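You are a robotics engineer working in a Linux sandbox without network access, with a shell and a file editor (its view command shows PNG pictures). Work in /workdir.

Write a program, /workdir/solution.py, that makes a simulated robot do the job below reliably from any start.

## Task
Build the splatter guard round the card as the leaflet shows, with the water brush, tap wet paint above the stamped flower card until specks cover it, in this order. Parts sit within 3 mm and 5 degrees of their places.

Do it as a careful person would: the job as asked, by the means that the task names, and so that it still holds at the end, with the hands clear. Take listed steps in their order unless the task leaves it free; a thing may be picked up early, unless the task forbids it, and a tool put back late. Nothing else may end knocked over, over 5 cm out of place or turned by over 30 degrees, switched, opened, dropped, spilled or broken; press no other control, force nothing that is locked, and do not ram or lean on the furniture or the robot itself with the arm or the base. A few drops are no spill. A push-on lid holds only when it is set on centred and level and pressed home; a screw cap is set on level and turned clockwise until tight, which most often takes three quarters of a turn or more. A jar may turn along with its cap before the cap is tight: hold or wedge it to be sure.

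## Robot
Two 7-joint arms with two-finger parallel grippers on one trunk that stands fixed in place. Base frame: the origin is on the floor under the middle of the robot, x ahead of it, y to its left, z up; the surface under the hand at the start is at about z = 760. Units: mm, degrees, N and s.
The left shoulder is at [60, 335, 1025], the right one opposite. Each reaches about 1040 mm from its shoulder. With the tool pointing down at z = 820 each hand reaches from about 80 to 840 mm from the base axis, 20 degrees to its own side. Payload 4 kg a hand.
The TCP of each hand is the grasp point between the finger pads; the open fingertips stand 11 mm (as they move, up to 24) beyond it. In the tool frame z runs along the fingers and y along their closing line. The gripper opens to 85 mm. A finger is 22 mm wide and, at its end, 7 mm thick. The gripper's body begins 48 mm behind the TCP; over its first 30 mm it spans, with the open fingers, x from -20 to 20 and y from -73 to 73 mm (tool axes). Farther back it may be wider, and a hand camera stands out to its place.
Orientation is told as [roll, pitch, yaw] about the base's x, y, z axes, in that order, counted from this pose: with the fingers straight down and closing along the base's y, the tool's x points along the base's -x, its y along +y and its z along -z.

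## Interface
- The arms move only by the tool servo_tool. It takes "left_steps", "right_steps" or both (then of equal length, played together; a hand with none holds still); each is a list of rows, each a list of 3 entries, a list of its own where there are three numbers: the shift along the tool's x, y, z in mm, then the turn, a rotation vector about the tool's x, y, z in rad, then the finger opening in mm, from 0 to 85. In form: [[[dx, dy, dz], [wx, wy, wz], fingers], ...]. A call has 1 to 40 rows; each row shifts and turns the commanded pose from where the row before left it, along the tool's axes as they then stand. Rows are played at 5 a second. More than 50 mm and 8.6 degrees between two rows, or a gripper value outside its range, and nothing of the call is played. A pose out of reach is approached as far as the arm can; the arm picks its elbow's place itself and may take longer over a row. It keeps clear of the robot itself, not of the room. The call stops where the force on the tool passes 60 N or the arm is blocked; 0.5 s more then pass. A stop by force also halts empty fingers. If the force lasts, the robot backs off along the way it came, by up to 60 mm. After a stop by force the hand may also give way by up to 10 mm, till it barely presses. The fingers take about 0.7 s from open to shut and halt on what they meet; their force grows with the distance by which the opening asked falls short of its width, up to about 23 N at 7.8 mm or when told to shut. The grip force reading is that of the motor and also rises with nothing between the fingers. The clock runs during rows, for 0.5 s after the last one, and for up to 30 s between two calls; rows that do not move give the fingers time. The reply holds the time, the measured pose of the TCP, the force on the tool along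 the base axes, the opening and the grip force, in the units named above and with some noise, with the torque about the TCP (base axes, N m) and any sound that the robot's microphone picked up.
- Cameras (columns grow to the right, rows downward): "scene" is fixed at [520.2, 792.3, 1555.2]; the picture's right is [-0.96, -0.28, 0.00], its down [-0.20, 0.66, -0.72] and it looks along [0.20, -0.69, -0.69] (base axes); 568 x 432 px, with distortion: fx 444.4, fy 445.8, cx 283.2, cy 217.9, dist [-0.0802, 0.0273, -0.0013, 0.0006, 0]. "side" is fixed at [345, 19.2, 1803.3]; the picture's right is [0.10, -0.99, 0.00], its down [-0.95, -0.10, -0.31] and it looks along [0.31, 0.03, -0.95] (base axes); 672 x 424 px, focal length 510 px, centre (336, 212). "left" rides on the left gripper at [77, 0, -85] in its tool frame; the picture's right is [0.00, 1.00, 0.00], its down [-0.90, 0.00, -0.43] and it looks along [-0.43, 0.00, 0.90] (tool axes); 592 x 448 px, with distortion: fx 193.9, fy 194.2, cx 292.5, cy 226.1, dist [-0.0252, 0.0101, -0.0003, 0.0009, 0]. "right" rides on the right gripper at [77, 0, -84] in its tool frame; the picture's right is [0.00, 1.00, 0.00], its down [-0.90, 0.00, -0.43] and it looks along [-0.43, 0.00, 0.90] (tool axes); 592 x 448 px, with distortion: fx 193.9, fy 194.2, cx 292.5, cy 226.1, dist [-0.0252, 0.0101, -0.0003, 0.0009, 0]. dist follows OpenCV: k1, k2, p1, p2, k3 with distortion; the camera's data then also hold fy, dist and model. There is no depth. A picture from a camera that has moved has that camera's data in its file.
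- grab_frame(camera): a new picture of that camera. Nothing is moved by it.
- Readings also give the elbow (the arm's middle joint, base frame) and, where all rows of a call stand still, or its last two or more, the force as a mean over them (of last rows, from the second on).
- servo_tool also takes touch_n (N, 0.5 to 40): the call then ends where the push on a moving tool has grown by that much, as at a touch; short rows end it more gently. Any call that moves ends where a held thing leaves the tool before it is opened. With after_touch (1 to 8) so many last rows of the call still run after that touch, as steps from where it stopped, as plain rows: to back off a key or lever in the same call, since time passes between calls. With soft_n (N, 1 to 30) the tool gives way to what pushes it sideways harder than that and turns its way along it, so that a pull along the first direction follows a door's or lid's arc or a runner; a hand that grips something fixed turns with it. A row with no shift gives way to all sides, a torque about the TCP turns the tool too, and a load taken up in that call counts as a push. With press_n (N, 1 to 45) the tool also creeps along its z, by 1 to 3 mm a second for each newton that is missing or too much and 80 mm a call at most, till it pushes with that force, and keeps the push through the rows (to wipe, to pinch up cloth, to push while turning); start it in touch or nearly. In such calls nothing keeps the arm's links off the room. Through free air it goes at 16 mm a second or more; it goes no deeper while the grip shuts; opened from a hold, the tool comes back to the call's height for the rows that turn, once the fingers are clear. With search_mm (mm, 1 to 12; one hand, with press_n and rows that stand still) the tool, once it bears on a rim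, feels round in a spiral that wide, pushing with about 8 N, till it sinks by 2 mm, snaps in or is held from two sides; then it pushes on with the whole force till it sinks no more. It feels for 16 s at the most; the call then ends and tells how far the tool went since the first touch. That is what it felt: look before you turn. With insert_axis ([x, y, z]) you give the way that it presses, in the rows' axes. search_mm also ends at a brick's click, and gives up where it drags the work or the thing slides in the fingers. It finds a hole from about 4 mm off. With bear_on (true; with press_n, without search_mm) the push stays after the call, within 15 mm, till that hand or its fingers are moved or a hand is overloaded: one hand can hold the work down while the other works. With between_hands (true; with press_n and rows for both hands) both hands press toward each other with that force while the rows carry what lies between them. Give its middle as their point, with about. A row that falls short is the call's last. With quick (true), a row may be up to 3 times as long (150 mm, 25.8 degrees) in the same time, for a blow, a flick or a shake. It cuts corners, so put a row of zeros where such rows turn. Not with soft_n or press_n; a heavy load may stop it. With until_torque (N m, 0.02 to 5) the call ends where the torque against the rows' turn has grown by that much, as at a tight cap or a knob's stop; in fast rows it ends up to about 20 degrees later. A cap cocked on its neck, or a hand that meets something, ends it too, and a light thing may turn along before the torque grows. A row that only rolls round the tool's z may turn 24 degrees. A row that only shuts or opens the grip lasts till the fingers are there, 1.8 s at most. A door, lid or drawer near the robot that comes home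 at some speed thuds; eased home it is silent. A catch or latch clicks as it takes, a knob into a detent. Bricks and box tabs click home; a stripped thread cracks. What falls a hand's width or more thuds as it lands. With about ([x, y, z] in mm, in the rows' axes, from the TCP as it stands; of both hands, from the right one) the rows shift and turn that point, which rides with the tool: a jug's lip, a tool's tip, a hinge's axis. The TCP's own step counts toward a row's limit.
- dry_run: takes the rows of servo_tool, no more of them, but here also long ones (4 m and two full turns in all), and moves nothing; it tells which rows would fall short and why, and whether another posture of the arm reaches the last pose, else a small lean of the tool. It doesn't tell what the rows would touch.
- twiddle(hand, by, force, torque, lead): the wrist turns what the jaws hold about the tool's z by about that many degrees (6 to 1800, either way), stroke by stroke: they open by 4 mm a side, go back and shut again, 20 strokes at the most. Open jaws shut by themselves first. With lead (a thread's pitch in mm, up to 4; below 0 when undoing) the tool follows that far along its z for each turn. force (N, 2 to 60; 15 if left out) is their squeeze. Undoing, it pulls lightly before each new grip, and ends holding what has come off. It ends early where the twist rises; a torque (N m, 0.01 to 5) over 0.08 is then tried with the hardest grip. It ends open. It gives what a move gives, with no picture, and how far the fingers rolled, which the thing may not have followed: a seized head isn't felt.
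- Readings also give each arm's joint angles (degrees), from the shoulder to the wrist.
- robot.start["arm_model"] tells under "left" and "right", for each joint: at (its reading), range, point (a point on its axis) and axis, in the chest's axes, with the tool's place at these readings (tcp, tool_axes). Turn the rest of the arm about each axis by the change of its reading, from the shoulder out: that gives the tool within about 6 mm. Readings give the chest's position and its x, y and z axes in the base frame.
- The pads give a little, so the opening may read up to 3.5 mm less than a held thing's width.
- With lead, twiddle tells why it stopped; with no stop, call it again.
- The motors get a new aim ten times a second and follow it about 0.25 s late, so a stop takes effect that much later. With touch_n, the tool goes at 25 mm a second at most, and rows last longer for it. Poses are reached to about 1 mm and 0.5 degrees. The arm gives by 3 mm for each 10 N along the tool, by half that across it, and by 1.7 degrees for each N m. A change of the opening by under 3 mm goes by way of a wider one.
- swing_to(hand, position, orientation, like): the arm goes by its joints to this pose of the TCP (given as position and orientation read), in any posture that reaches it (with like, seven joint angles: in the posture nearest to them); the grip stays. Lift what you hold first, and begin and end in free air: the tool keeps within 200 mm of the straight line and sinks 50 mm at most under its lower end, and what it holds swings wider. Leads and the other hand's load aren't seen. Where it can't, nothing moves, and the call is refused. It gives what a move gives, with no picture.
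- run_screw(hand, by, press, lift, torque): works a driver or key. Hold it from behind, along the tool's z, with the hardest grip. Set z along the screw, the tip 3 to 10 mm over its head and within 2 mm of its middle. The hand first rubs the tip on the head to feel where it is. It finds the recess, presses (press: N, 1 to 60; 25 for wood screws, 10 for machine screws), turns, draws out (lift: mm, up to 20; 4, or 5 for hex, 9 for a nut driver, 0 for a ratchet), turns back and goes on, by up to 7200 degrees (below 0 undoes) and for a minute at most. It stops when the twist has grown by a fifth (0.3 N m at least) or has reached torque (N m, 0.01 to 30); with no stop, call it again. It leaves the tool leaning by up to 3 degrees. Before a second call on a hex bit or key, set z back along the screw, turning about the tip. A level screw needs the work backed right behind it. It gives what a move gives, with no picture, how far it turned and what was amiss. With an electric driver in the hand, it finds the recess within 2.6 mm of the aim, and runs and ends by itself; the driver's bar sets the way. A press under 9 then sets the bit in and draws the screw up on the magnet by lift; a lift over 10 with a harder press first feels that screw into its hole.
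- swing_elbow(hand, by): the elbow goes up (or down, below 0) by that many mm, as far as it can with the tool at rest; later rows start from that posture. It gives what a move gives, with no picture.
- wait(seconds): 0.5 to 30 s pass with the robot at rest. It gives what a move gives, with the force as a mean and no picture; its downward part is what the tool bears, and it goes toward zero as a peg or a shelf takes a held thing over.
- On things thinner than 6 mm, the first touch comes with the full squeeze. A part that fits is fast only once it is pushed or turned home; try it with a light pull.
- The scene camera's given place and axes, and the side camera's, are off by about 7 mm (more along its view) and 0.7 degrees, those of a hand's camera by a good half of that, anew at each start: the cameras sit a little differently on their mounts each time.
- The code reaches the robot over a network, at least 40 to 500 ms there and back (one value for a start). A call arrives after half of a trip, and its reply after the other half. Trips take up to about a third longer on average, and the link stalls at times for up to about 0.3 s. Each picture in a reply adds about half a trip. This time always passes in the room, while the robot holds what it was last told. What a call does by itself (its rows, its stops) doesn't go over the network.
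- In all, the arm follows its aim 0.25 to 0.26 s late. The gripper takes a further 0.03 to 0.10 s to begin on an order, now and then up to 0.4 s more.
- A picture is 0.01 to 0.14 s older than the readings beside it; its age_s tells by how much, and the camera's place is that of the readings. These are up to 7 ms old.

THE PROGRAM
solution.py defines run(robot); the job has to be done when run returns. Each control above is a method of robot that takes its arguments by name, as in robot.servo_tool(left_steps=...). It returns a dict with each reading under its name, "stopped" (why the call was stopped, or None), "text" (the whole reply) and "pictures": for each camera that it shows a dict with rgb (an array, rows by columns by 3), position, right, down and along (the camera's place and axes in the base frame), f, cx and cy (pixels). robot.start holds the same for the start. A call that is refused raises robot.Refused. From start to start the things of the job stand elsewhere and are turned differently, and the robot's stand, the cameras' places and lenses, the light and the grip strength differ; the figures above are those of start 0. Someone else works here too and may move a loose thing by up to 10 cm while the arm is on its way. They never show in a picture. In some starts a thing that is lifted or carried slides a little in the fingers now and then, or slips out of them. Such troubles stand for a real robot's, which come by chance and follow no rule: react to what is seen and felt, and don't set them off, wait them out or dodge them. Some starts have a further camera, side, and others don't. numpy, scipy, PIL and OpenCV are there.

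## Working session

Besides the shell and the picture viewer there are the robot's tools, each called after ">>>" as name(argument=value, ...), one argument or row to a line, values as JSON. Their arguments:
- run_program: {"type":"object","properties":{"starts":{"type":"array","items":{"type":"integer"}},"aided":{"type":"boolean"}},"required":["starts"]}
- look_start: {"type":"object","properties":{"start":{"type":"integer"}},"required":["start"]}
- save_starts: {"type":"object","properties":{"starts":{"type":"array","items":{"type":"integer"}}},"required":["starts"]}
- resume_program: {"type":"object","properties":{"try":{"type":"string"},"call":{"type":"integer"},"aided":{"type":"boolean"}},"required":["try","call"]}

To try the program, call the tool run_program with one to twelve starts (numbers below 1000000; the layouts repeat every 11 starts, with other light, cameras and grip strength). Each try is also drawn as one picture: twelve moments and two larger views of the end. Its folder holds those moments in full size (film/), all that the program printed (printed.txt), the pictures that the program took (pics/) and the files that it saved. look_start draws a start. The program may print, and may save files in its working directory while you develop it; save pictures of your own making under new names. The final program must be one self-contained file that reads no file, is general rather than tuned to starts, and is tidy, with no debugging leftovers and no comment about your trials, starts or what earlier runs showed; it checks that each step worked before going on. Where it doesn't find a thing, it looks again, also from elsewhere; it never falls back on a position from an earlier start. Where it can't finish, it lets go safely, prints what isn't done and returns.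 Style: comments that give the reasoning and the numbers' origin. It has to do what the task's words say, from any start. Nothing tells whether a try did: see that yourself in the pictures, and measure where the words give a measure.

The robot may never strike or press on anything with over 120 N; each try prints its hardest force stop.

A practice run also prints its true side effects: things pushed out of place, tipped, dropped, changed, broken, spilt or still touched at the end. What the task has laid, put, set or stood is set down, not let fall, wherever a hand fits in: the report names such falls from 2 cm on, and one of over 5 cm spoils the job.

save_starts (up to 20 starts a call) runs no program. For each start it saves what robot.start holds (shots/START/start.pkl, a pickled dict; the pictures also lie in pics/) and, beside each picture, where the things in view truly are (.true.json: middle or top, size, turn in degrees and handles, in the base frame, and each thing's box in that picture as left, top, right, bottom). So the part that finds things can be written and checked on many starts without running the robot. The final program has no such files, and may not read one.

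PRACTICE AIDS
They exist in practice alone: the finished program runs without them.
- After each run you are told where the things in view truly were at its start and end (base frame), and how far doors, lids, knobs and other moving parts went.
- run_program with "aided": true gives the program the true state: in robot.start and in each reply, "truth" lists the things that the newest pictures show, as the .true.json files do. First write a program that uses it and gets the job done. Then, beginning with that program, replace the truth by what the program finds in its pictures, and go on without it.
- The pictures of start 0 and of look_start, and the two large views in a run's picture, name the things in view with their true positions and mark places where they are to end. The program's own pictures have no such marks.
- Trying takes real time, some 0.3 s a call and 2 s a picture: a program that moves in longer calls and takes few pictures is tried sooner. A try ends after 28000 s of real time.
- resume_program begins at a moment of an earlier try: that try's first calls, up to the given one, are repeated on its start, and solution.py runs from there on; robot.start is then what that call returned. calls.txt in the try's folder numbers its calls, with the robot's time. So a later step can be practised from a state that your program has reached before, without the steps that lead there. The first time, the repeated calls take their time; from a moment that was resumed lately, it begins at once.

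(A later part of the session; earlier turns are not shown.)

```bash
cd /workdir && sed -n 1000,1450p solution.py
```

```text
    def raise_elbow(self, hand, by=150):
        with contextlib.suppress(self.robot.Refused):
            self.last = self.robot.swing_elbow(hand=hand, by=by)
            self.resync(hand)

    def untangle(self, hand):
        """Swing an arm that is far from its usual posture back into it; returns whether it could."""
        if np.abs(np.subtract(self.last[hand + "_joint angles"], USUAL_POSTURE))[:6].max() > 45:
            try:
                self.last = self.robot.swing_to(hand=hand, position=list(self.last[hand + "_position"]),
                                                orientation=list(self.last[hand + "_orientation"]), like=USUAL_POSTURE)
            except self.robot.Refused:
                return False
            self.resync(hand)
        return True

    def look(self, hand):
        data = self.robot.grab_frame(camera=hand)["pictures"][hand]
        hands = [(self.measured(hand), finger_boxes(self.opening(hand))),
                 (self.measured(OTHER[hand]), hand_boxes(self.opening(OTHER[hand]), 4))]
        return Picture(data, self.eyes[hand], self.opening(hand), hands, self.measured(hand) @ CAMERA)


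def viewing(target, distance, tilt=0.0, toward=0.0, twist=0.0):
    """The tool pose with this lean and twist whose camera looks at the target from that far."""
    T = tool((0, 0, 0), tilt, toward, twist)
    return shift(*(target - apply(T @ CAMERA, [0, 0, distance]))) @ T


def gap(T, boxes, points):
    """The least distance from the points to boxes that stand at pose T; below 0 where one is inside."""
    local = apply(inv(T), points)
    local = local[((local > boxes[:, 0].min(0) - 40) & (local < boxes[:, 1].max(0) + 40)).all(1)].astype(np.float32)
    least = 40.0
    for low, high in boxes.astype(np.float32):
        out = np.maximum(low - local, local - high)
        out = out[(out[:, 0] < least) & (out[:, 1] < least) & (out[:, 2] < least)]
        if len(out):
            least = min(least, (np.linalg.norm(np.maximum(out, 0), axis=1) + np.minimum(out.max(1), 0)).min())
    return float(least)


def lowest(T, boxes):
    return float((T[2, 3] + np.minimum(boxes[:, 0] * T[2, :3], boxes[:, 1] * T[2, :3]).sum(1)).min())


# ---------------------------------------------------------------- ways to hold each part

# T is the tool's pose in the thing's frame. It is `plain` turned by a twin: a
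# turn that leaves the thing looking the same. `plain` is how the hand sits
# once the thing's frame has been renamed by that turn. With a `final` grasp
# the part can be set in. With `feel` the fingers go on until they meet the table.
Grasp = collections.namedtuple("Grasp", "T width opening cost plain final feel", defaults=[False])


def grasps(twins, holds, upset=0.0):
    """All variants of the holds (place, along, closing, width, cost, final, feel)."""
    plains = [(jaws(place, along, side * closing), *rest) for place, along, closing, *rest in holds for side in (1, -1)]
    return [Grasp(twin @ T, width, min(width + 16, 85), cost + upset * (twin[2, 2] < 0), T, *flags)
            for T, width, cost, *flags in plains for twin in twins]


def slant(degrees, toward=X):
    return np.sin(np.radians(degrees)) * toward - np.cos(np.radians(degrees)) * Z


def tips_at(place, along, width):
    return np.array(place, float) - fingertip(width) * along


def post_holds():
    for tilt, height in itertools.product((0, 20, 32, 45, 60, 75, 90, 110, 135), (12, -3, -18)):
        along, cost = slant(tilt), abs(tilt - 32) / 90 + (12 - height) / 80
        if tilt <= 60:
            yield tips_at(height * Z + 19 * along, along, 28), along, Y, 28, cost, True
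        if tilt >= 45:      # for a post that lies: the pads end 4 above the face that it lies on
            depth = (10 - 11 * abs(along[2])) / along[0]
            yield tips_at(height * Z + depth * along, along, 28), along, Y, 28, cost + 0.3, tilt <= 60
    for tilt in (0, 25, 45, 60):
        # By the pin, with a corner of the pads: that leaves the body free for the other hand.
        corner = np.array([-11 * np.cos(np.radians(2 * tilt)), 0, 32])
        yield tips_at(corner + 11 * slant(tilt + 90), slant(tilt), 8), slant(tilt), Y, 8, 0.8 + tilt / 200, False


def panel_holds(width, places, short):
    half = width / 2
    for x, tilt, depth in itertools.product(places, (-45, -30, -15, 0, 15, 25, 35, 45), (26, 18)):
        # By the faces, with the lowest corner of the pads that far under the top edge.
        tips = (x, 0, half - depth + 11 * abs(np.sin(np.radians(tilt))))
        cost = abs(tilt) / 150 + abs(x) / 300 + (26 - depth) / 30
        yield tips_at(tips, slant(tilt), 3), slant(tilt), Y, 3, cost, not short
        if not short and depth == 26:       # a long panel that has fallen may be upside down
            yield tips_at(np.multiply(tips, (1, 1, -1)), slant(180 - tilt), 3), slant(180 - tilt), Y, 3, cost, False
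    for x, face in itertools.product((-1.1 * width - 4, *places, 1.1 * width + 4), (Y, -Y)):
        # By the long edges: well within the pads, or from the table with the very tips. A panel that
        # lies on something is taken askew, so that the finger at its low edge stands flat on the table.
        yield tips_at(x * X + 12 * face, face, width), face, Z, width, abs(x) / 200, short and x == 0
        for askew, low in [(0, Z), *itertools.product((6, 12, 20, 28), (Z, -Z))]:
            c, s, _ = bearing(askew)
            along, closing, span = c * face + s * low, c * low - s * face, c * width + 3 * s
            tips = x * X + half * low - 1.5 * face - span / 2 * closing
            yield tips_at(tips, along, span), along, closing, round(span), 1 + abs(x) / 150, False, True


def brace_holds():
    for x, tilt in itertools.product((-70, -38, 0, 38, 70), (-45, -30, -15, 0, 15, 30, 45)):
        corner, cost = 11 * abs(np.sin(np.radians(tilt))), abs(tilt) / 60 + abs(x) / 200
        yield tips_at((x, 0, corner - 3.5), slant(tilt), 24), slant(tilt), Y, 24, cost, False
        along = turn(X, -90)[:3, :3] @ slant(tilt)
        yield tips_at((x, corner - 10, 0), along, 10), along, Z, 10, cost, False
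    # Only a slanted hand reaches the pins. It holds the brace level across two opposite edges.
    across = unit([0, -24, 10])
    for x, tilt in ((0, 0), (0, 30), (0, -30), (-25, 35), (25, -35)):
        along = turn(X, -22.6)[:3, :3] @ slant(tilt)
        yield tips_at(x * X + 15 * along, along, 26), along, across, 26, abs(tilt) / 150 + abs(x) / 100, True


def round_holds(places, width, depth, extra=0):
    """The fingertips reach that far past the axis; 5 is all that there is room for on the table."""
    for x, tilt in itertools.product(places, (-40, -20, 0, 20, 40)):
        tips = (x, 0, 11 * abs(np.sin(np.radians(tilt))) - depth)
        yield tips_at(tips, slant(tilt), width), slant(tilt), Y, width, abs(tilt) / 80 + abs(x) / 200 + extra, x == 0


FLIPS = [np.eye(4), turn(X, 180), turn(Y, 180), turn(Z, 180)]
ROLLS = [turn(X, a) for a in range(0, 360, 20)]
GRASPS = {
    POST: grasps([turn(Z, a) for a in range(0, 360, 90)], post_holds()),
    SHORT: grasps(FLIPS, panel_holds(59, (-50, 0, 50), True), upset=0.6),
    LONG: grasps(FLIPS[:1], panel_holds(73, (-40, 10, 40, 70), False)),
    BRACE: grasps(FLIPS, brace_holds(), upset=2.5),
    ROD: grasps([roll @ flip for roll in ROLLS for flip in FLIPS[::3]],
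                [*round_holds((0, 35, 70), 10, 10), *round_holds((0, 60), 10, 5, 1)]),
    # For tapping, the brush lies along the fingers like a pen.
    BRUSH: grasps(ROLLS, [*round_holds((-25, 52), 13, 4.5), (tips_at((0, 0, 0), X, 13), X, Y, 13, 0, True)]),
}


# ---------------------------------------------------------------- handling things

SLIDE = 22      # how far a thing may slide in the fingers and still be held: the width of a pad
# Ways to a goal: straight there, or that far over its higher end and drawn back that far toward the robot.
DETOURS = [(None, 0), (0, 0), (30, 0), (60, 0), (30, 80), (100, 0), (100, 80), (60, 160), (150, 0), (150, 160)]


class Thing:
    """A shape at pose T: in the base frame, or in the tool frame of the hand that holds it."""

    def __init__(self, shape, T):
        self.shape, self.T = shape, T
        self.hand = self.grasp = None
        self.lost = False       # then T is only where it was last
        self.failures = 0


@functools.lru_cache(maxsize=None)
def hand_skin(opening):
    return skin(hand_boxes(opening, 2), 11.0)


def cheapest(costs, n):
    return sorted((c for c in costs if c[0] < 50), key=first)[:n]


def meeting(spot, clearance, left, right):
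    """Cost and pose of a thing at which the two hands can both have their grasp on it."""
    if any(gap(a.T @ shift(z=-back), hand_boxes(a.width + 16, 3), apply(b.T, hand_skin(b.width))) < clearance
           for back in (0, 35) for a, b in ((left, right), (right, left))):
        return np.inf, None
    # The hands point at each other across the robot's middle, and both a little ahead or down.
    own = jaws((0, 0, 0), left.T[:3, 2] + right.T[:3, 2] + 0.01 * left.T[:3, 0], right.T[:3, 2] - left.T[:3, 2])
    best = np.inf, None
    for pitch, roll, ahead in itertools.product((0, 30, 60), (-25, 0, 25), (0, 70)):
        H = shift(*spot) @ shift(ahead) @ turn(X, roll) @ jaws((0, 0, 0), slant(pitch), Y) @ inv(own)
        cost = strain("left", H @ left.T) + strain("right", H @ right.T) + ahead / 700
        cost += sum(10 * max((H @ g.T)[2, 2] + 0.2, 0) for g in (left, right))     # no hand from below
        best = min(best, (cost, H), key=first)
    return best


class Bench(Arms):
    """The arms among the things on the table."""

    def __init__(self, robot):
        super().__init__(robot)
        self.things = []
        self.home = self.board = None       # home: the rail's pose at the start
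        self.light = 11.4       # 1.6 short of the brush's width gives about 5 N

    def add(self, shape, T):
        self.things.append(Thing(shape, T))
        return self.things[-1]

    def where(self, thing):
        return self.measured(thing.hand) @ thing.T if thing.hand else thing.T

    def load(self, hand):
        return next((thing for thing in self.things if thing.hand == hand), None)

    def floor(self, place):
        """The height of the board, the mat or the table there. The mat reaches 304 and 234 from the rail's middle."""
        if self.board and np.abs(apply(inv(self.board.T), place)[:2]).max() < 115:
            return BOARD_TOP
        x, y, _ = apply(inv(self.home), place)
        return MAT if x > -304 and y > -234 else TABLE

    def screens(self, *but):
        """What may hide a thing from a camera."""
        return [(self.where(t), t.shape.cores) for t in self.things
                if t not in but and not t.lost and t.shape not in (LEAFLET, CARD)]

    # ------------------------------------------------------------ keeping clear

    def obstacles(self, hand, *but, other_hand=True):
        """Points on all that this hand could run into."""
        holders = (None, OTHER[hand]) if other_hand else (None,)
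        clouds = [apply(self.where(t), t.shape.skin) for t in self.things
                  if t not in but and not t.lost and t.shape is not CARD and t.hand in holders]
        if other_hand:
            clouds.append(apply(self.aim[OTHER[hand]], hand_skin(round(self.opening(OTHER[hand])))))
        return np.vstack(clouds)

    def room(self, T, opening, points, load=None, slide=SLIDE):
        """The least distance of a hand at T, and of its load, from the points and the table."""
        bodies = [(T, hand_boxes(round(opening)))]
        if load:        # as it hangs, and as it would after a slide down the pads
            bodies += [(T @ shift(-k * T[2, 0], 0, -k * T[2, 2]) @ load.T, load.shape.boxes) for k in (0, slide)]
        return min(min(gap(U, boxes, points), lowest(U, boxes) - self.floor(U[:3, 3])) for U, boxes in bodies)

    def route(self, hand, goal):
        """The lowest way to the goal that stays 15 clear of everything, or as clear as its ends are."""
        start, points, load = self.aim[hand], self.obstacles(hand), self.load(hand)
        opening = self.opening(hand) if load else self.order[hand]
        ends = [(T[:3, 3], self.room(T, opening, points, load)) for T in (start, goal)]
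        best = -np.inf, None
        for up, back in DETOURS:
            way = [goal]
            if up is not None:
                top, near = max(start[2, 3], goal[2, 3]) + up, max(start[0, 3], goal[0, 3]) - back
                way = [shift(min(near - T[0, 3], 0), 0, top - T[2, 3]) @ T for T in (start, goal)] + way
            spare = np.inf
            for T, _, _ in self.path(hand, way, 25, 8)[1:]:
                need = min([15] + [room - 1 + 0.1 * np.linalg.norm(T[:3, 3] - at) for at, room in ends])
                spare = min(spare, self.room(T, opening, points, load) - need, 3 - min(strain(hand, T), 10))
                if spare <= best[0]:
                    break
            best = max(best, (spare, way), key=first)
            if spare >= 0:
                break
        if best[0] < -12:
            raise Trouble(f"the {hand} hand has no clear way")
        return best[1]

    def move(self, hand, *way, **options):
        """A move that nothing should stop."""
        stopped = self.go(hand, *way, **options)
        self.check_holds()
        if stopped:
            raise Trouble(f"the {hand} hand was stopped: {stopped}")

    def check_holds(self):
        for hand in OTHER:
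            thing = self.load(hand)
            if thing and (self.opening(hand) < 1 or self.last[hand + "_finger_force"] < 1.2):
                # The call ends a few rows after the loss, so the thing fell farther back on the way.
                back = (self.came_from[hand] - self.measured(hand))[:2, 3]
                back = unit(back) * min(np.linalg.norm(back) / 2, 160)
                thing.T, thing.hand, thing.lost = shift(*back) @ self.where(thing), None, True
                self.go(hand, self.order[hand] + 6)
                raise Trouble(f"the {thing.shape.name} left the {hand} hand")

    def travel(self, hand, goal, opening=None):
        """The arm picks its own elbow, which can wander down to the table or run a joint to its end."""
        for remedy in (None, self.raise_elbow, self.park):
            if remedy:
                remedy(hand)
            try:
                way = self.route(hand, goal)
            except Trouble:     # the other hand may be what blocks it
                self.park(OTHER[hand])
                way = self.route(hand, goal)
            self.move(hand, *way, *([] if opening is None else [opening]), *REST)
            if max(apart(goal, self.measured(hand))) < 6:
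                if self.last[hand + "_elbow"][2] < TABLE + 280:
                    self.raise_elbow(hand)
                return
        raise Trouble(f"the {hand} arm does not reach")

    def standpoint(self, hand, poses, opening, clearance):
        """The first of the poses that is clear and easy for the arm, else the easiest clear one, else None."""
        points, load = self.obstacles(hand), self.load(hand)
        for T in sorted(poses, key=lambda T: max(strain(hand, T), 0.6)):
            if strain(hand, T) < 1.3 and self.room(T, opening, points, load) > clearance:
                return T
        return None

    def park(self, hand):
        """To free air on the hand's own side, where the arm can swing back to its usual posture."""
        side, twist = np.sign(SHOULDER[hand][1]), np.clip(self.twist[hand], -60, 60)
        spot = tool((450, 480 * side, 1000), 10, 0, twist)
        self.move(hand, *self.route(hand, spot), HOLD)
        if not self.untangle(hand):
            # A wrist that is the wrong way round rights itself if it is straightened and the elbow raised.
            self.move(hand, *self.route(hand, tool((550, 480 * side, 1000), 45, 15 * side, twist)), HOLD)
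            self.raise_elbow(hand, 400)
            self.move(hand, *self.route(hand, spot), HOLD)

    def make_way(self, hand):
        if self.aim[hand][1, 3] * np.sign(SHOULDER[hand][1]) < 400:
            self.park(hand)

    def settle(self, hand, goal, tolerance=0.7):
        """Each move ends a little off, so repeat it until the fingers stand evenly round the goal."""
        for _ in range(4):
            off = np.abs(apply(inv(goal), self.measured(hand)[:3, 3]))
            if off[1] < tolerance and off.max() < 2 * tolerance:
                break
            self.move(hand, goal, *REST)

    # ------------------------------------------------------------ choosing grasps

    def fitness(self, hand, T, grasp, points, lift):
        """The cost of standing at T with this grasp, coming in along the fingers and going up; inf if it can't."""
        if T[2, 2] > 0.05:
            return np.inf
        height = min(lowest(T, hand_boxes(w)) for w in (grasp.width, grasp.opening)) - self.floor(apply(T, 15 * Z))
        cost = max(strain(hand, T), strain(hand, shift(z=lift) @ T)) if height > 0.5 else np.inf
        if cost > 1.3:
            return np.inf
        boxes = hand_boxes(grasp.opening, 3)
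        room = min(gap(T @ shift(z=-back), boxes, points) for back in (0, 25, 55))
        return cost + max(8 - room, 0) / 5 + max(5 - height, 0) / 5 if room > 1 else np.inf

    def pick_cost(self, hand, thing, grasp, points):
        """Where other things stand close, the fingers go in less wide open."""
        best = np.inf, grasp
        for play, extra in ((7, 0.8), (11, 0.3), (16, 0)):
            grasp = grasp._replace(opening=min(grasp.width + play, 85))
            cost = self.fitness(hand, thing.T @ grasp.T, grasp, points, 60) + grasp.cost + extra
            if cost >= best[0]:
                break
            best = cost, grasp
        return best

    def meeting(self, thing, taker, grasp, held, clearance=6, height=880):
        """Things change hands low and near where they were picked up, but never over the guard."""
        spot = 500, np.clip(self.where(thing)[1, 3] - 20, -150, self.home[1, 3] - 170), height
        return meeting(spot, clearance, **{taker: grasp, OTHER[taker]: held})

    def offer(self, thing, taker, grasp):
        """Hold the thing out to the other hand."""
        held, points = thing.grasp._replace(T=inv(thing.T)), self.obstacles(taker, other_hand=False)
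        for height in range(860, 1000, 20):
            H = self.meeting(thing, taker, grasp, held, 2, height)[1]
            if H is None:
                raise Trouble(f"the {thing.shape.name} sits badly in the hand")
            if all(self.room(H @ g.T, g.opening, points, load) > 20 for g, load in ((held, thing), (grasp, None))):
                break
        self.make_way(taker)
        self.travel(thing.hand, H @ held.T)

    def plan(self, thing, ends, last):
        """The cheapest chain of (hand, grasp) that leaves the thing in the hand `last`.

        `ends` gives the cost of each grasp for what is to be done next. An arm near
        the end of a joint costs 1, a change of hands 1.5, and over 12 is not worth a try.
        """
        every, other = GRASPS[thing.shape], OTHER[last]
        starts = {hand: [] for hand in OTHER}
        if thing.hand:
            starts[thing.hand] = [(0.0, thing.grasp._replace(T=inv(thing.T), plain=inv(thing.T)))]
        else:
            points = self.obstacles(last, thing, other_hand=False)
            ground = min(self.floor(thing.T[:3, 3]), lowest(thing.T, thing.shape.boxes) + 1)
            points = points[points[:, 2] > ground + 0.5]
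            starts = {hand: cheapest([self.pick_cost(hand, thing, g, points) for g in every], 150) for hand in OTHER}
        plains = {id(g.plain): g for g in every + [g for _, g in starts[last] if thing.hand]}
        final = {key: ends(g) for key, g in plains.items()}
        finals = cheapest([(final[id(g.plain)] + g.cost, g) for g in every if not g.feel], 48)
        best = min([(cost + final[id(g.plain)], [g]) for cost, g in starts[last]] + [(12.0, [])], key=first)

        def hand_over(best, chains):
            longer = [(a + b + 1.5, [*chain, end]) for a, chain in chains for b, end in finals]
            for cost, chain in sorted(longer, key=first):
                if cost < best[0]:
                    best = min(best, (cost + self.meeting(thing, last, chain[-1], chain[-2])[0], chain), key=first)
            return best

        best = hand_over(best, [(cost, [g]) for cost, g in starts[other]])
        for cost, g in starts[last][:4] if best[0] > 6 else []:     # to the other hand and back
            chains = [(cost + 1.5 + m.cost + self.meeting(thing, other, m, g)[0], [g, m]) for m in every if not m.feel]
            best = hand_over(best, cheapest(chains, 8))
        if not best[1]:
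            if not thing.hand:
                self.drag_clear(thing)
            raise Trouble(f"no hand can get at the {thing.shape.name}")
        chain = [g._replace(plain=g.T) for g in best[1][:-1]] + best[1][-1:]      # only the last grasp renames
        return list(zip((last, other, last)[-len(chain):], chain))[bool(thing.hand):]

    # ------------------------------------------------------------ measuring things again

    def confirm(self, thing, pictures):
        """Measure a thing that lies still, or learn that someone has moved it."""
        # Moved along its length, it would still fit by its long edges.
        length = thing.shape.boxes[:, 1, 0].max()
        moved = [thing.T @ shift(x) for x in 8 * np.arange(-length // 8, length // 8 + 1)]
        T, score = refit(thing.shape, thing.T, moved, pictures, (2, 2, 0.2, 0.1, 0.1, 2), self.screens(thing))
        if score < 0.73 * thing.shape.proof:
            thing.lost = True
            raise Trouble(f"the {thing.shape.name} is not where it was")
        thing.T = T

    def inspect(self, thing, pictures):
        """Measure a held thing: it can slide over the pads and pivot between them."""
        hand = self.measured(thing.hand)
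        # Held by two edges, it can also rock; the pads' faces keep anything else square.
        rocks = thing.grasp.width > 50 or thing.grasp.width == 26
        freedom = (1, 0.1, 1, 1 if rocks else 0.1, 1, 0.1)
        # Rival poses, in steps of 7 mm and 7 degrees: first the likely ones, then all.
        likely = [(x, 0, z, 0, a, 0) for x, z, a in itertools.product((-1, 0, 1), repeat=3)]
        likely += [(*(-k * unit(hand[2, :3] * (1, 0, 1))), 0, 0, 0) for k in (2, 3, 4)]
        likely += [(0, 0, 0, k, 0, 0) for k in (-3, -2, -1, 1, 2, 3) if rocks]
        for steps in (likely, itertools.product(range(-2, 3), [0], range(-2, 4), [0], range(-4, 5), [0])):
            slid = [hand @ shift(z=12) @ nudge(7 * np.array(step)) @ shift(z=-12) @ thing.T for step in steps]
            T, score = refit(thing.shape, self.where(thing), slid, pictures, freedom, self.screens(thing), hand[:3, :3])
            if score > (0.35 if thing.shape is BRUSH else 0.58):    # the brush's clear barrel shows few edges
                break
        if score < 0.3:
            raise Trouble(f"the {thing.shape.name} can't be made out in the {thing.hand} hand")
        # The fingers hide most of a post, so it is known better from where it stood.
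        if thing.shape is not POST or max(apart(T, self.where(thing))) > 1.2:
            thing.T = inv(hand) @ T

    # ------------------------------------------------------------ taking hold and letting go

    def pinch(self, hand):
        """Hold the brush with about 5.5 N: much more pumps water from its barrel, less lets it creep out.

        The left hand sets this by feel. The right one holds the stiff head, which is 1 mm thinner.
        """
        # The opening goes in steps of 0.3, each worth up to 4 N, so ever more is let pass on the light side.
        for slack in (1.2, 1.3, 1.6, 2, 3):
            order = self.light - (hand == "right")
            self.go(hand, order + 4.6, order, *REST)    # from 3 mm or less, the fingers would chatter at full force
            excess = self.last[hand + "_finger_force"] - 5.5
            if -slack < excess < 1 or excess < -4.3 or hand == "right":
                break
            self.light = float(np.clip(self.light + excess / 5, 10.3, 11.8))
        return excess > -4.3
```

```bash
cd /workdir && sed -n 1450,1880p solution.py
```

```text
    def grip(self, hand, thing, grasp):
        """Close the fingers, which stand round the thing, and open those of the hand that had it."""
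        giver, T = thing.hand, self.where(thing) @ grasp.T
        self.settle(hand, T)
        if grasp.feel:      # nearly shut first, as the fingertips swing down while they close
            self.move(hand, grasp.width + 6)
            self.touch(hand, 9 * T[:3, 2], 2)
        stood = self.measured(hand)
        if thing.shape is BRUSH:
            self.move(hand, 20.5)     # by steps, as the pads' impact also pumps
            held = self.pinch(hand)
        else:
            self.go(hand, 0, 0)
            held = max(grasp.width - 4.5, 1) < self.opening(hand) < grasp.width + (6 if giver else 3.5)
        if not held:
            thing.lost = giver is None
            raise Trouble(f"the fingers missed the {thing.shape.name}")
        # The pads centre and square the thing; along them it stays as it stood.
        thing.T = nudge(as_nudge(inv(stood) @ T) * [1, 0, 1, 0, 1, 0]) @ inv(grasp.plain)
        thing.hand, thing.grasp = hand, grasp
        if giver:
            self.go(giver, min(self.opening(giver) + 16, 85), HOLD)     # a thing that settles may be told as lost
            self.check_holds()

    def take(self, hand, thing, grasp):
        """Come in along the fingers and grip a thing that lies still or is held out by the other hand."""
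        giver = thing.hand
        expected = self.where(thing)
        self.travel(hand, expected @ grasp.T @ shift(z=-55), grasp.opening)
        if not giver and self.wrist_bend(hand) < 0:     # it has come down the wrong way round
            self.park(hand)
            self.travel(hand, expected @ grasp.T @ shift(z=-55))
        if giver:
            self.inspect(thing, [self.look(hand), self.look(giver)])
        else:
            self.confirm(thing, [self.look(hand)])
        if max(apart(expected, self.where(thing))) > 8:
            raise Trouble(f"the {thing.shape.name} has shifted, so the grasp is to be chosen anew")
        T = self.where(thing) @ grasp.T
        self.move(hand, T @ shift(z=-40), step=12)
        if self.go(hand, T, *REST, step=5, touch_n=8) and apart(T, self.measured(hand))[0] > 3:
            thing.lost = giver is None
            raise Trouble(f"the fingers met something on their way to the {thing.shape.name}")
        self.grip(hand, thing, grasp)
        if giver:
            self.move(giver, self.aim[giver] @ shift(z=-70), step=15)

    def lift(self, hand):
        """Straight up, until the load is out of any slot or groove even if it slides."""
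        thing, points = self.load(hand), self.obstacles(hand, other_hand=False)
        free = (up for up in range(20, 80, 10) if gap(shift(z=up) @ self.where(thing), thing.shape.boxes, points) > 4)
        self.move(hand, shift(z=next(free, 80) + SLIDE) @ self.aim[hand], step=8)

    def fetch(self, thing, ends, last="left", lift=True):
        """Get the thing into the hand `last`, by way of the other one if need be."""
        for hand in OTHER:
            if self.wrist_bend(hand) < -25:      # a wrist bent upward may come down the wrong way round
                self.park(hand)
        for hand, grasp in self.plan(thing, ends, last):
            if thing.hand:
                self.offer(thing, hand, grasp)
                self.take(hand, thing, grasp)
            else:
                self.make_way(OTHER[hand])
                self.take(hand, thing, grasp)
                if lift or hand != last:
                    self.lift(hand)

    def release(self, hand):
        thing = self.load(hand)
        thing.T, thing.hand = self.where(thing), None
        self.move(hand, min(thing.grasp.width + 16, 85), HOLD, self.aim[hand] @ shift(z=-50), *REST, step=12)

    def set_down(self, hand, T):
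        """Lower the load from above the pose T until the table takes it, and let go."""
        thing = self.load(hand)
        self.travel(hand, shift(z=SLIDE + 15) @ T @ inv(thing.T))
        with contextlib.suppress(Trouble):
            self.inspect(thing, [self.look(hand)])
        self.move(hand, shift(z=10) @ T @ inv(thing.T), HOLD, step=8)
        self.touch(hand, (0, 0, -12), 2.5)
        self.check_holds()
        self.release(hand)

    # ------------------------------------------------------------ after a mishap

    def back_off(self):
        """Get both hands into free air: an empty one back along its fingers, then a full one straight up."""
        for hand in sorted(OTHER, key=lambda hand: bool(self.load(hand))):
            self.resync(hand)
            with contextlib.suppress(Trouble):
                if self.room(self.aim[hand], self.opening(hand), self.obstacles(hand), self.load(hand)) > 25:
                    continue
                if self.load(hand):
                    self.lift(hand)
                else:
                    opening = min(max(self.order[hand], self.opening(hand) + 6), 85)
                    self.move(hand, opening, HOLD, self.aim[hand] @ shift(z=-55), step=12)

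    def drag(self, thing, motions, opening=0):
        """Press the fingertips on a thing and draw it along, by the first of the motions that a hand has room for."""
        own, points = apply(thing.T, thing.shape.skin), self.obstacles("left", thing, other_hand=False)
        tops = [p for p in own[::5] if own[np.linalg.norm((own - p)[:, :2], axis=1) < 14, 2].max() < p[2] + 5]
        length = thing.shape.skin[:, 0].max()
        spots = [min(tops, key=lambda p: np.linalg.norm(p - apply(thing.T, k * length * X) - 10 * Z))
                 for k in (0, -0.4, 0.4, -0.8, 0.8)]
        thing.lost = True
        for motion, spot, twist, hand in itertools.product(motions, spots, range(-90, 90, 15), OTHER):
            T = tool(spot + fingertip(opening) * Z, twist=wrap(heading(thing.T[:3, 0]) + twist, 180))
            way = [shift(z=50) @ T, T, shift(*(motion @ T - T)[:3, 3] / 2) @ T, motion @ T]
            if all(strain(hand, U) < 1.2 and gap(U, hand_boxes(opening, 3), points) > 3 for U in way):
                self.make_way(OTHER[hand])
                self.travel(hand, way[0], opening)
                self.move(hand, shift(z=12) @ T, HOLD, step=10)
                if self.touch(hand, (0, 0, -18), 2):
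                    self.go(hand, motion @ self.aim[hand], step=5, swing=3, press_n=3)      # under what slides the mat
                    self.resync(hand)
                self.move(hand, shift(z=60) @ self.aim[hand], step=10)
                return

    def drag_clear(self, thing):
        """Draw a thing that is hemmed in 70 mm along, where it runs into least and ends up most in the open."""
        points, boxes = self.obstacles("left", thing, other_hand=False), thing.shape.boxes
        points = points[(points[:, 2] > lowest(thing.T, boxes) + 2) & inside(thing.T, boxes, points, 110)]

        def cost(way):
            met = np.any([inside(shift(*(far * way)) @ thing.T, boxes, points) for far in np.arange(6, 70, 2.5)], 0)
            return 5 * met.sum() + inside(shift(*(70 * way)) @ thing.T, boxes, points, 35).sum()

        ways = sorted((bearing(heading(thing.T[:3, 0]) + a) for a in range(0, 360, 30)), key=cost)
        ways = [way for way in ways if thing.T[0, 3] + 70 * way[0] > 400]       # not toward the table's edge
        self.drag(thing, [shift(*(70 * way)) for way in ways[:5]])

    def put_aside(self, hand):
        """Set the load down as it hangs, on a free spot near the robot, to be found and taken anew."""
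        thing, points = self.load(hand), self.obstacles(hand, other_hand=False)
        self.make_way(OTHER[hand])
        poses = []
        for x, y, tilt, twist in itertools.product((430, 380, 500), range(-300, 301, 100), (0, 30, 60), (0, 90, -90)):
            T = tool((x, y, 0), tilt, twist, twist)
            T[2, 3] = self.floor(T[:3, 3]) - min(lowest(T @ thing.T, thing.shape.boxes), lowest(T, hand_boxes(0)) - 4)
            room = min(gap(T, hand_boxes(85), points), gap(T @ thing.T, thing.shape.boxes, points))
            poses.append((40 - room + 20 * strain(hand, T) + 0.5 * (T @ thing.T)[2, 3], T @ thing.T))
        self.set_down(hand, min(poses, key=first)[1])
        thing.lost = True

    def stand_clear(self):
        """End with both hands empty and away from the work."""
        if not self.things:     # they haven't come near the table yet
            return
        self.back_off()
        for hand in OTHER:
            with contextlib.suppress(Trouble, self.robot.Refused):
                if self.load(hand):
                    self.put_aside(hand)
                if self.room(self.aim[hand], self.opening(hand), self.obstacles(hand)) < 35:
                    self.park(hand)


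# ---------------------------------------------------------------- finding the things

# Tool poses for calibration, as unlike as the wrist allows: twist, tilt, heading of the tilt, place.
VIEWS = [(150, 0, 0, (0, 0, 230)), (100, 30, 0, (-40, -30, 160)), (70, 30, 90, (0, -40, 220)),
         (20, 35, 90, (0, -60, 140)), (0, 35, -90, (0, 80, 190)), (-50, 30, -30, (-20, 40, 130)),
         (-90, 25, 0, (30, -20, 200))]


def within_reach(hand, T):
    return min((shift(-back) @ T for back in range(0, 200, 20)), key=lambda U: max(strain(hand, U), 0.7))


class Survey(Bench):
    """Finds the things, at the start and whenever one is lost."""

    def __init__(self, robot):
        super().__init__(robot)
        self.rail = self.card = self.palette = self.brush = None
        self.mishaps = 0

    def spot_rail(self):
        """Roughly where the work is: from the hands as they stand, else from other places, looking ahead."""
        fits = []
        for step, proof in ((None, 0.35), ((120, 60, 0), 0.3), ((-40, -120, 0), 0.25)):
            if step:
                self.go_both({hand: [tool(self.aim[hand][:3, 3] + step, 35), *REST] for hand in OTHER})
            pictures = [self.look(hand) for hand in OTHER]
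            for picture in pictures:
                picture.eye.balance([picture])
            relief = Relief(pictures, (450, -450), (1050, 650), 4)
            fits += [fit(RAIL, T, pictures, (6, 20, 2, 0.2, 0.2, 3), (16, 10, 5, 3, 2))[::-1]
                     for _, T in relief.candidates(RAIL, shift(z=MAT + 14), range(-45, 46, 3), 8)]
            score, T = max(fits, key=first, default=(0, None))
            if score > proof:       # a modest share, as the cameras do not agree yet
                return level(*T[:2, 3], MAT + 14, heading(T[:3, 0]))
        raise Trouble("the rail is not to be seen")

    def calibration_round(self):
        """Both hands look at the table from seven sides; returns the pictures once the cameras are known."""
        middles = {"left": apply(self.home, (-230, 80, -17)), "right": apply(self.home, (-230, -280, 3))}
        marks = {"left": apply(self.home, (-190, 80, 0)), "right": apply(self.home, (-190, -130, 0))}
        for aside in (0, 40):
            pictures = {hand: [] for hand in OTHER}
            for twist, tilt, toward, place in VIEWS:
                goals = {hand: tool(middles[hand] + place + aside * Y, tilt, toward, side * twist)
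                         for hand, side in (("left", -1), ("right", 1))}
                self.go_both({hand: [within_reach(hand, T), *REST] for hand, T in goals.items()})
                for hand in OTHER:
                    pictures[hand].insert(0, self.look(hand))
            for hand in OTHER:
                self.eyes[hand].balance(pictures[hand])
            results = [calibrate(pictures[hand], marks[hand]) for hand in OTHER]
            if all(count >= 30 and misfit < 0.7 for count, misfit in results):
                return pictures
        raise Trouble("the hand cameras could not be calibrated")

    def look_round(self, place):
        """Pictures of a place from four sides, by the nearer hand unless that one is full."""
        hand = "left" if place[1] > 0 else "right"
        if self.load(hand) and abs(place[1]) < 250:
            hand = OTHER[hand]
        if abs(self.aim[OTHER[hand]][1, 3] - place[1]) < 450:
            self.make_way(OTHER[hand])
        target, pictures = np.array([*place[:2], TABLE + 25]), []
        toward = heading(target - SHOULDER[hand])
        middle = middle_twist(hand, tool(target))
        for twist in middle + np.array([135, 45, -45, -135]) * (1 if self.twist[hand] > middle else -1):
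            views = [viewing(target, far, tilt, toward, twist) for far in (230, 280, 330) for tilt in (0, 15, 30, 45)]
            T = self.standpoint(hand, views, 85, 25)
            if T is not None:
                with contextlib.suppress(Trouble):
                    self.travel(hand, T, None if self.load(hand) else 85)
                    pictures.append(self.look(hand))
        return pictures

    def relief_round(self, place):
        place = np.clip(place[:2], (380, -600), (self.home[0, 3] - 80, 600))
        pictures = self.look_round(place)
        return Relief(pictures, place - 250, place + 250) if len(pictures) > 1 else None

    def vacant(self, shape, T):
        """Whether no known thing fills that place."""
        inner = apply(T, 0.7 * shape.skin[::7] + 0.3 * shape.skin.mean(0))
        return not any(inside(self.where(t), t.shape.boxes, inner).mean() > 0.2 for t in self.things if not t.lost)

    def claim(self, picture):
        """Mark the edges of the known things: they prove nothing about another one."""
        picture.claimed[:] = 0
        strokes = []
        for thing in [t for t in self.things if not t.lost and t.shape is not LEAFLET]:
            e, _ = edges_in_view(thing.shape, self.where(thing), picture, self.screens(thing))
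            ends = e[:, None, :3] + e[:, None, 3:6] * [[-0.6], [0.6]] * thing.shape.spacing
            strokes += list(np.rint(picture.project(apply(self.where(thing), ends))).astype(np.int32))
        cv2.polylines(picture.claimed, strokes, False, 1, 2)

    def try_pose(self, shape, T, pictures):
        """The proof and the fitted pose of a guess. An edge that other things hide counts as a third of a miss."""
        screens = self.screens()
        freedom = (4, 4, 4, 6, 6, 6) if shape in GRASPS else (4, 4, 0.3, 0.1, 0.1, 3)
        T, score = fit(shape, T, pictures, freedom, (6, 4, 2, 1.5, 1), screens)
        free, whole = (sum(len(edges_in_view(shape, T, p, others)[0]) for p in pictures) for others in (screens, ()))
        return score * free / (free + (whole - free) / 3 + 1) * self.vacant(shape, T), T

    def search(self, shape, relief, guesses=()):
        """The proof and the pose of one more thing of this shape. The guesses are tried first."""
        def best(poses):
            return max([self.try_pose(shape, T, relief.pictures) for T in poses], key=first, default=(0, None))

        for picture in relief.pictures:
            self.claim(picture)
        score, T = best(guesses)
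        if score < shape.proof:
            floors = (TABLE + 1, BOARD_TOP) if shape in GRASPS else (TABLE,) if shape in (BOARD, JAR) else (MAT,)
            rests = [(shift(z=floor) @ lying, yaws) for lying, yaws in RESTS[shape] for floor in floors]
            likely = [[T for _, T in relief.candidates(shape, *how, 10) if self.vacant(shape, T)] for how in rests]
            score, T = best([T for poses in likely for T in poses[:2 if shape is POST else 4]])
        if score < 0.8 and shape in GRASPS and self.mishaps:
            rough, yaws = relief.coarser(), range(0, 360, 4)
            likely = [c for lying in tumbles(shape) for c in rough.candidates(shape, shift(z=MAT) @ lying, yaws, 8)]
            poses = [U for _, U in sorted(likely, key=first, reverse=True) if self.vacant(shape, U)][:40]
            score, T = max((score, T), best(poses), key=first)
        if shape is LONG and T is not None:     # only its notch and its tongue tell which way round it lies
            score, T = best([T @ flip @ shift(x) for flip in FLIPS for x in (0, -8, 8)])
        if not score:
            return 0, None
        if shape is POST:       # its two ends differ only by the tenon and the pin
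            T = max((T, T @ turn(X, 180)), key=lambda U: 0.3 * (U[2, 2] > 0.95)
                    + fit(POST_ENDS, U, relief.pictures, [0.3] * 6, (1.5, 1), self.screens())[1])
        corners = apply(T, shape.edges[:, :3])
        low = corners[corners[:, 2].argmin()]
        return score, shift(z=np.clip(self.floor(low) - low[2], 0, 2)) @ T

    def find(self, shape, near, relief=None, guesses=()):
        """Search the pictures at hand, then look afresh: at the place, then at others round it."""
        best = self.search(shape, relief, guesses) if relief else (0, None)
        steps = [(0, 0), (-140, 0), (0, -220), (0, 220), (-140, -220), (-140, 220), (-70, -440), (-70, 440)]
        # A thing that has fallen among others may be partly hidden, so less is asked of it as the search goes on.
        while best[0] < shape.proof - 0.025 * min(8 - len(steps), 6):
            if not steps:
                raise Trouble(f"the {shape.name} is not to be found")
            relief = self.relief_round(near[:2] + steps.pop(0))
            if relief:
                best = max(best, self.search(shape, relief, guesses), key=first)
        return best[1]

    def slots(self, shape):
        return [self.board.T @ slot @ turn(Z, a) for slot in RACK.get(shape, []) for a in (0, 180)]

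    def find_again(self, thing):
        if not thing.lost:
            return
        place, relief = thing.T[:3, 3], None
        if self.floor(place) == BOARD_TOP:      # the board may have been moved, with all that is on it
            relief = self.relief_round(place)
            self.board.lost = True
            score, T = self.search(BOARD, relief, [self.board.T]) if relief else (0, None)
            self.board.lost = False
            if score > BOARD.proof and max(apart(T, self.board.T)) > 3:
                moved = T @ inv(self.board.T)
                for rider in [t for t in self.things if not t.hand and self.floor(t.T[:3, 3]) == BOARD_TOP]:
                    rider.T = moved @ rider.T
        thing.T, thing.lost = self.find(thing.shape, place, relief, [thing.T, *self.slots(thing.shape)]), False

    def persist(self, step, *args):
        """Do a step; after a mishap, get clear, find what was lost and do it again."""
        stuck = 0
        for tries in itertools.count(1):
            for thing in self.things:
                self.find_again(thing)
            try:
                return step(*args)
            except (Trouble, self.robot.Refused) as trouble:
                print(f"Mishap: {trouble}.")
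                self.mishaps += 1
                self.back_off()
                if tries == 12 or self.mishaps > 30:
                    raise
            # Three failures in a row with a thing in hand may lie with the way that it is held.
            stuck = stuck + 1 if any(map(self.load, OTHER)) else 0
            for hand in OTHER:
                if stuck % 3 == 0 and self.load(hand):
                    with contextlib.suppress(Trouble):
                        self.put_aside(hand)

    def survey(self):
        """Find the things on the mat, round the rail, and then those to the right of the mat."""
        def found(shape, relief, guesses=()):
            middle = np.array([relief.xs.mean(), relief.ys.mean()])
            return self.add(shape, self.find(shape, middle, relief, guesses))

        self.home = self.spot_rail()
        leaflet = self.add(LEAFLET, self.home @ BEHIND_RAIL)
        pictures = self.calibration_round()
        corner = self.home[:2, 3]
        relief = Relief(pictures.pop("left"), corner + (-400, -270), corner + (60, 420))
        self.rail, self.card, self.palette, self.brush = (found(s, relief) for s in (RAIL, CARD, PALETTE, BRUSH))
        self.home = self.rail.T = level(*self.rail.T[:2, 3], MAT + 14, heading(self.rail.T[:3, 0]))
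        leaflet.T = self.home @ BEHIND_RAIL
        pictures["right"] += self.look_round(corner + (-200, -470))
        relief = Relief(pictures.pop("right"), corner + (-440, -760), corner + (100, -200))
        self.board = found(BOARD, relief)
        score, jar = self.search(JAR, relief)
        if score > JAR.proof:
            self.add(JAR, jar)
        for shape in (LONG, LONG, SHORT, ROD, BRACE, POST, POST):
            found(shape, relief, self.slots(shape))


# ---------------------------------------------------------------- building the guard

# For each place: the part, and how far above its seat it first meets the guard.
STEPS = {"left post": (POST, 10), "right post": (POST, 10), "back": (SHORT, 60), "left side": (LONG, 59),
         "right side": (LONG, 59), "top": (BRACE, 13), "bar": (ROD, 18)}
# The joints take a part within about 1 mm, so misses are tried again on a 1 mm grid.
PECKS = [[(0, 0), (0, 0), (0, 1), (0, -1)], [(0, 0), (-1, 0), (1, 0), (-1, 1), (1, -1), (1, 1), (-1, -1)],
         [(0, 0), (2, 0), (-2, 0), (0, 2), (0, -2)]]
LIES_ON = {"bar": (LONG,), "top": (POST, SHORT, LONG)}
TONGUE = shift(104)     # a side panel's end in the post's groove; it can swing round that


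def error(name, T):
    """How far a part at T, in the rail's frame, is off its place: mm and degrees."""
    shape = STEPS[name][0]
    twins = {POST: [turn(Z, a) for a in range(0, 360, 90)], LONG: [FLAT]}.get(shape, FLIPS)
    distance, turned = min((apart(PLACES[name], T @ twin) for twin in twins), key=sum)
    return distance, 90 - abs(angle(T[:3, 0], Y) - 90) if shape is ROD else turned


class Builder(Survey):
    """The left hand sets the parts in; the right one hands them over and looks on from the side."""

    def __init__(self, robot):
        super().__init__(robot)
        self.placed = {}
        self.corrections = collections.Counter()
        self.checked = 0        # the count of mishaps when the guard was last looked over
        self.drift = np.zeros(6)        # how far the rail has come from its first pose, by all looks together

    def seat_of(self, name, *offset):
        return self.rail.T @ shift(*offset) @ PLACES[name]

    def offset(self, name, thing, frame=None):
        return apply(inv(self.rail.T if frame is None else frame), self.where(thing)[:3, 3]) - PLACES[name][:3, 3]

    def steady_frame(self):
        return self.home @ nudge(self.drift)

    def follow_rail(self, poses, doubt):
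        """Average in the poses that the cameras see; follow a jump as far as all agree on it, but for `doubt` mm."""
        seen = np.array([as_nudge(inv(self.home) @ T) for T in poses])
        play = doubt * np.array([1, 1, 1, 0.3, 0.3, 0.3])       # 0.3 degrees make 1 mm at the rod
        self.drift = np.clip(self.drift + 0.15 * (seen - self.drift).sum(0), seen.min(0) - play, seen.max(0) + play)

    def watch(self):
        """Bring the right camera to the guard's right side."""
        target = apply(self.rail.T, (-70, -50, 50))
        views = [viewing(target, far, tilt, toward, toward)
                 for far, tilt, toward in itertools.product((270, 330), (70, 55), (70, 55, 40))]
        T = self.standpoint("right", views, 85, 30)
        if T is not None and max(apart(T, self.aim["right"])) > 10:
            self.travel("right", T, 85)

    def see_guard(self):
        """Pictures by both hands. The rail lies loose, so its pose is brought up to date by each."""
        self.watch()
        pictures = [self.look(hand) for hand in OTHER]
        firm = {name: thing for name, thing in self.placed.items() if thing.shape not in (LONG, ROD)}
        frame = [(RAIL, np.eye(4))] + [(thing.shape, PLACES[name]) for name, thing in firm.items()]
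        screens = self.screens(self.rail, *firm.values())
        known, freedom = self.rail.T, (2, 2, 0.05, 0.02, 0.02, 1)
        if fit(frame, known, pictures, freedom, (3, 1.5, 1), screens)[1] < 0.5:
```

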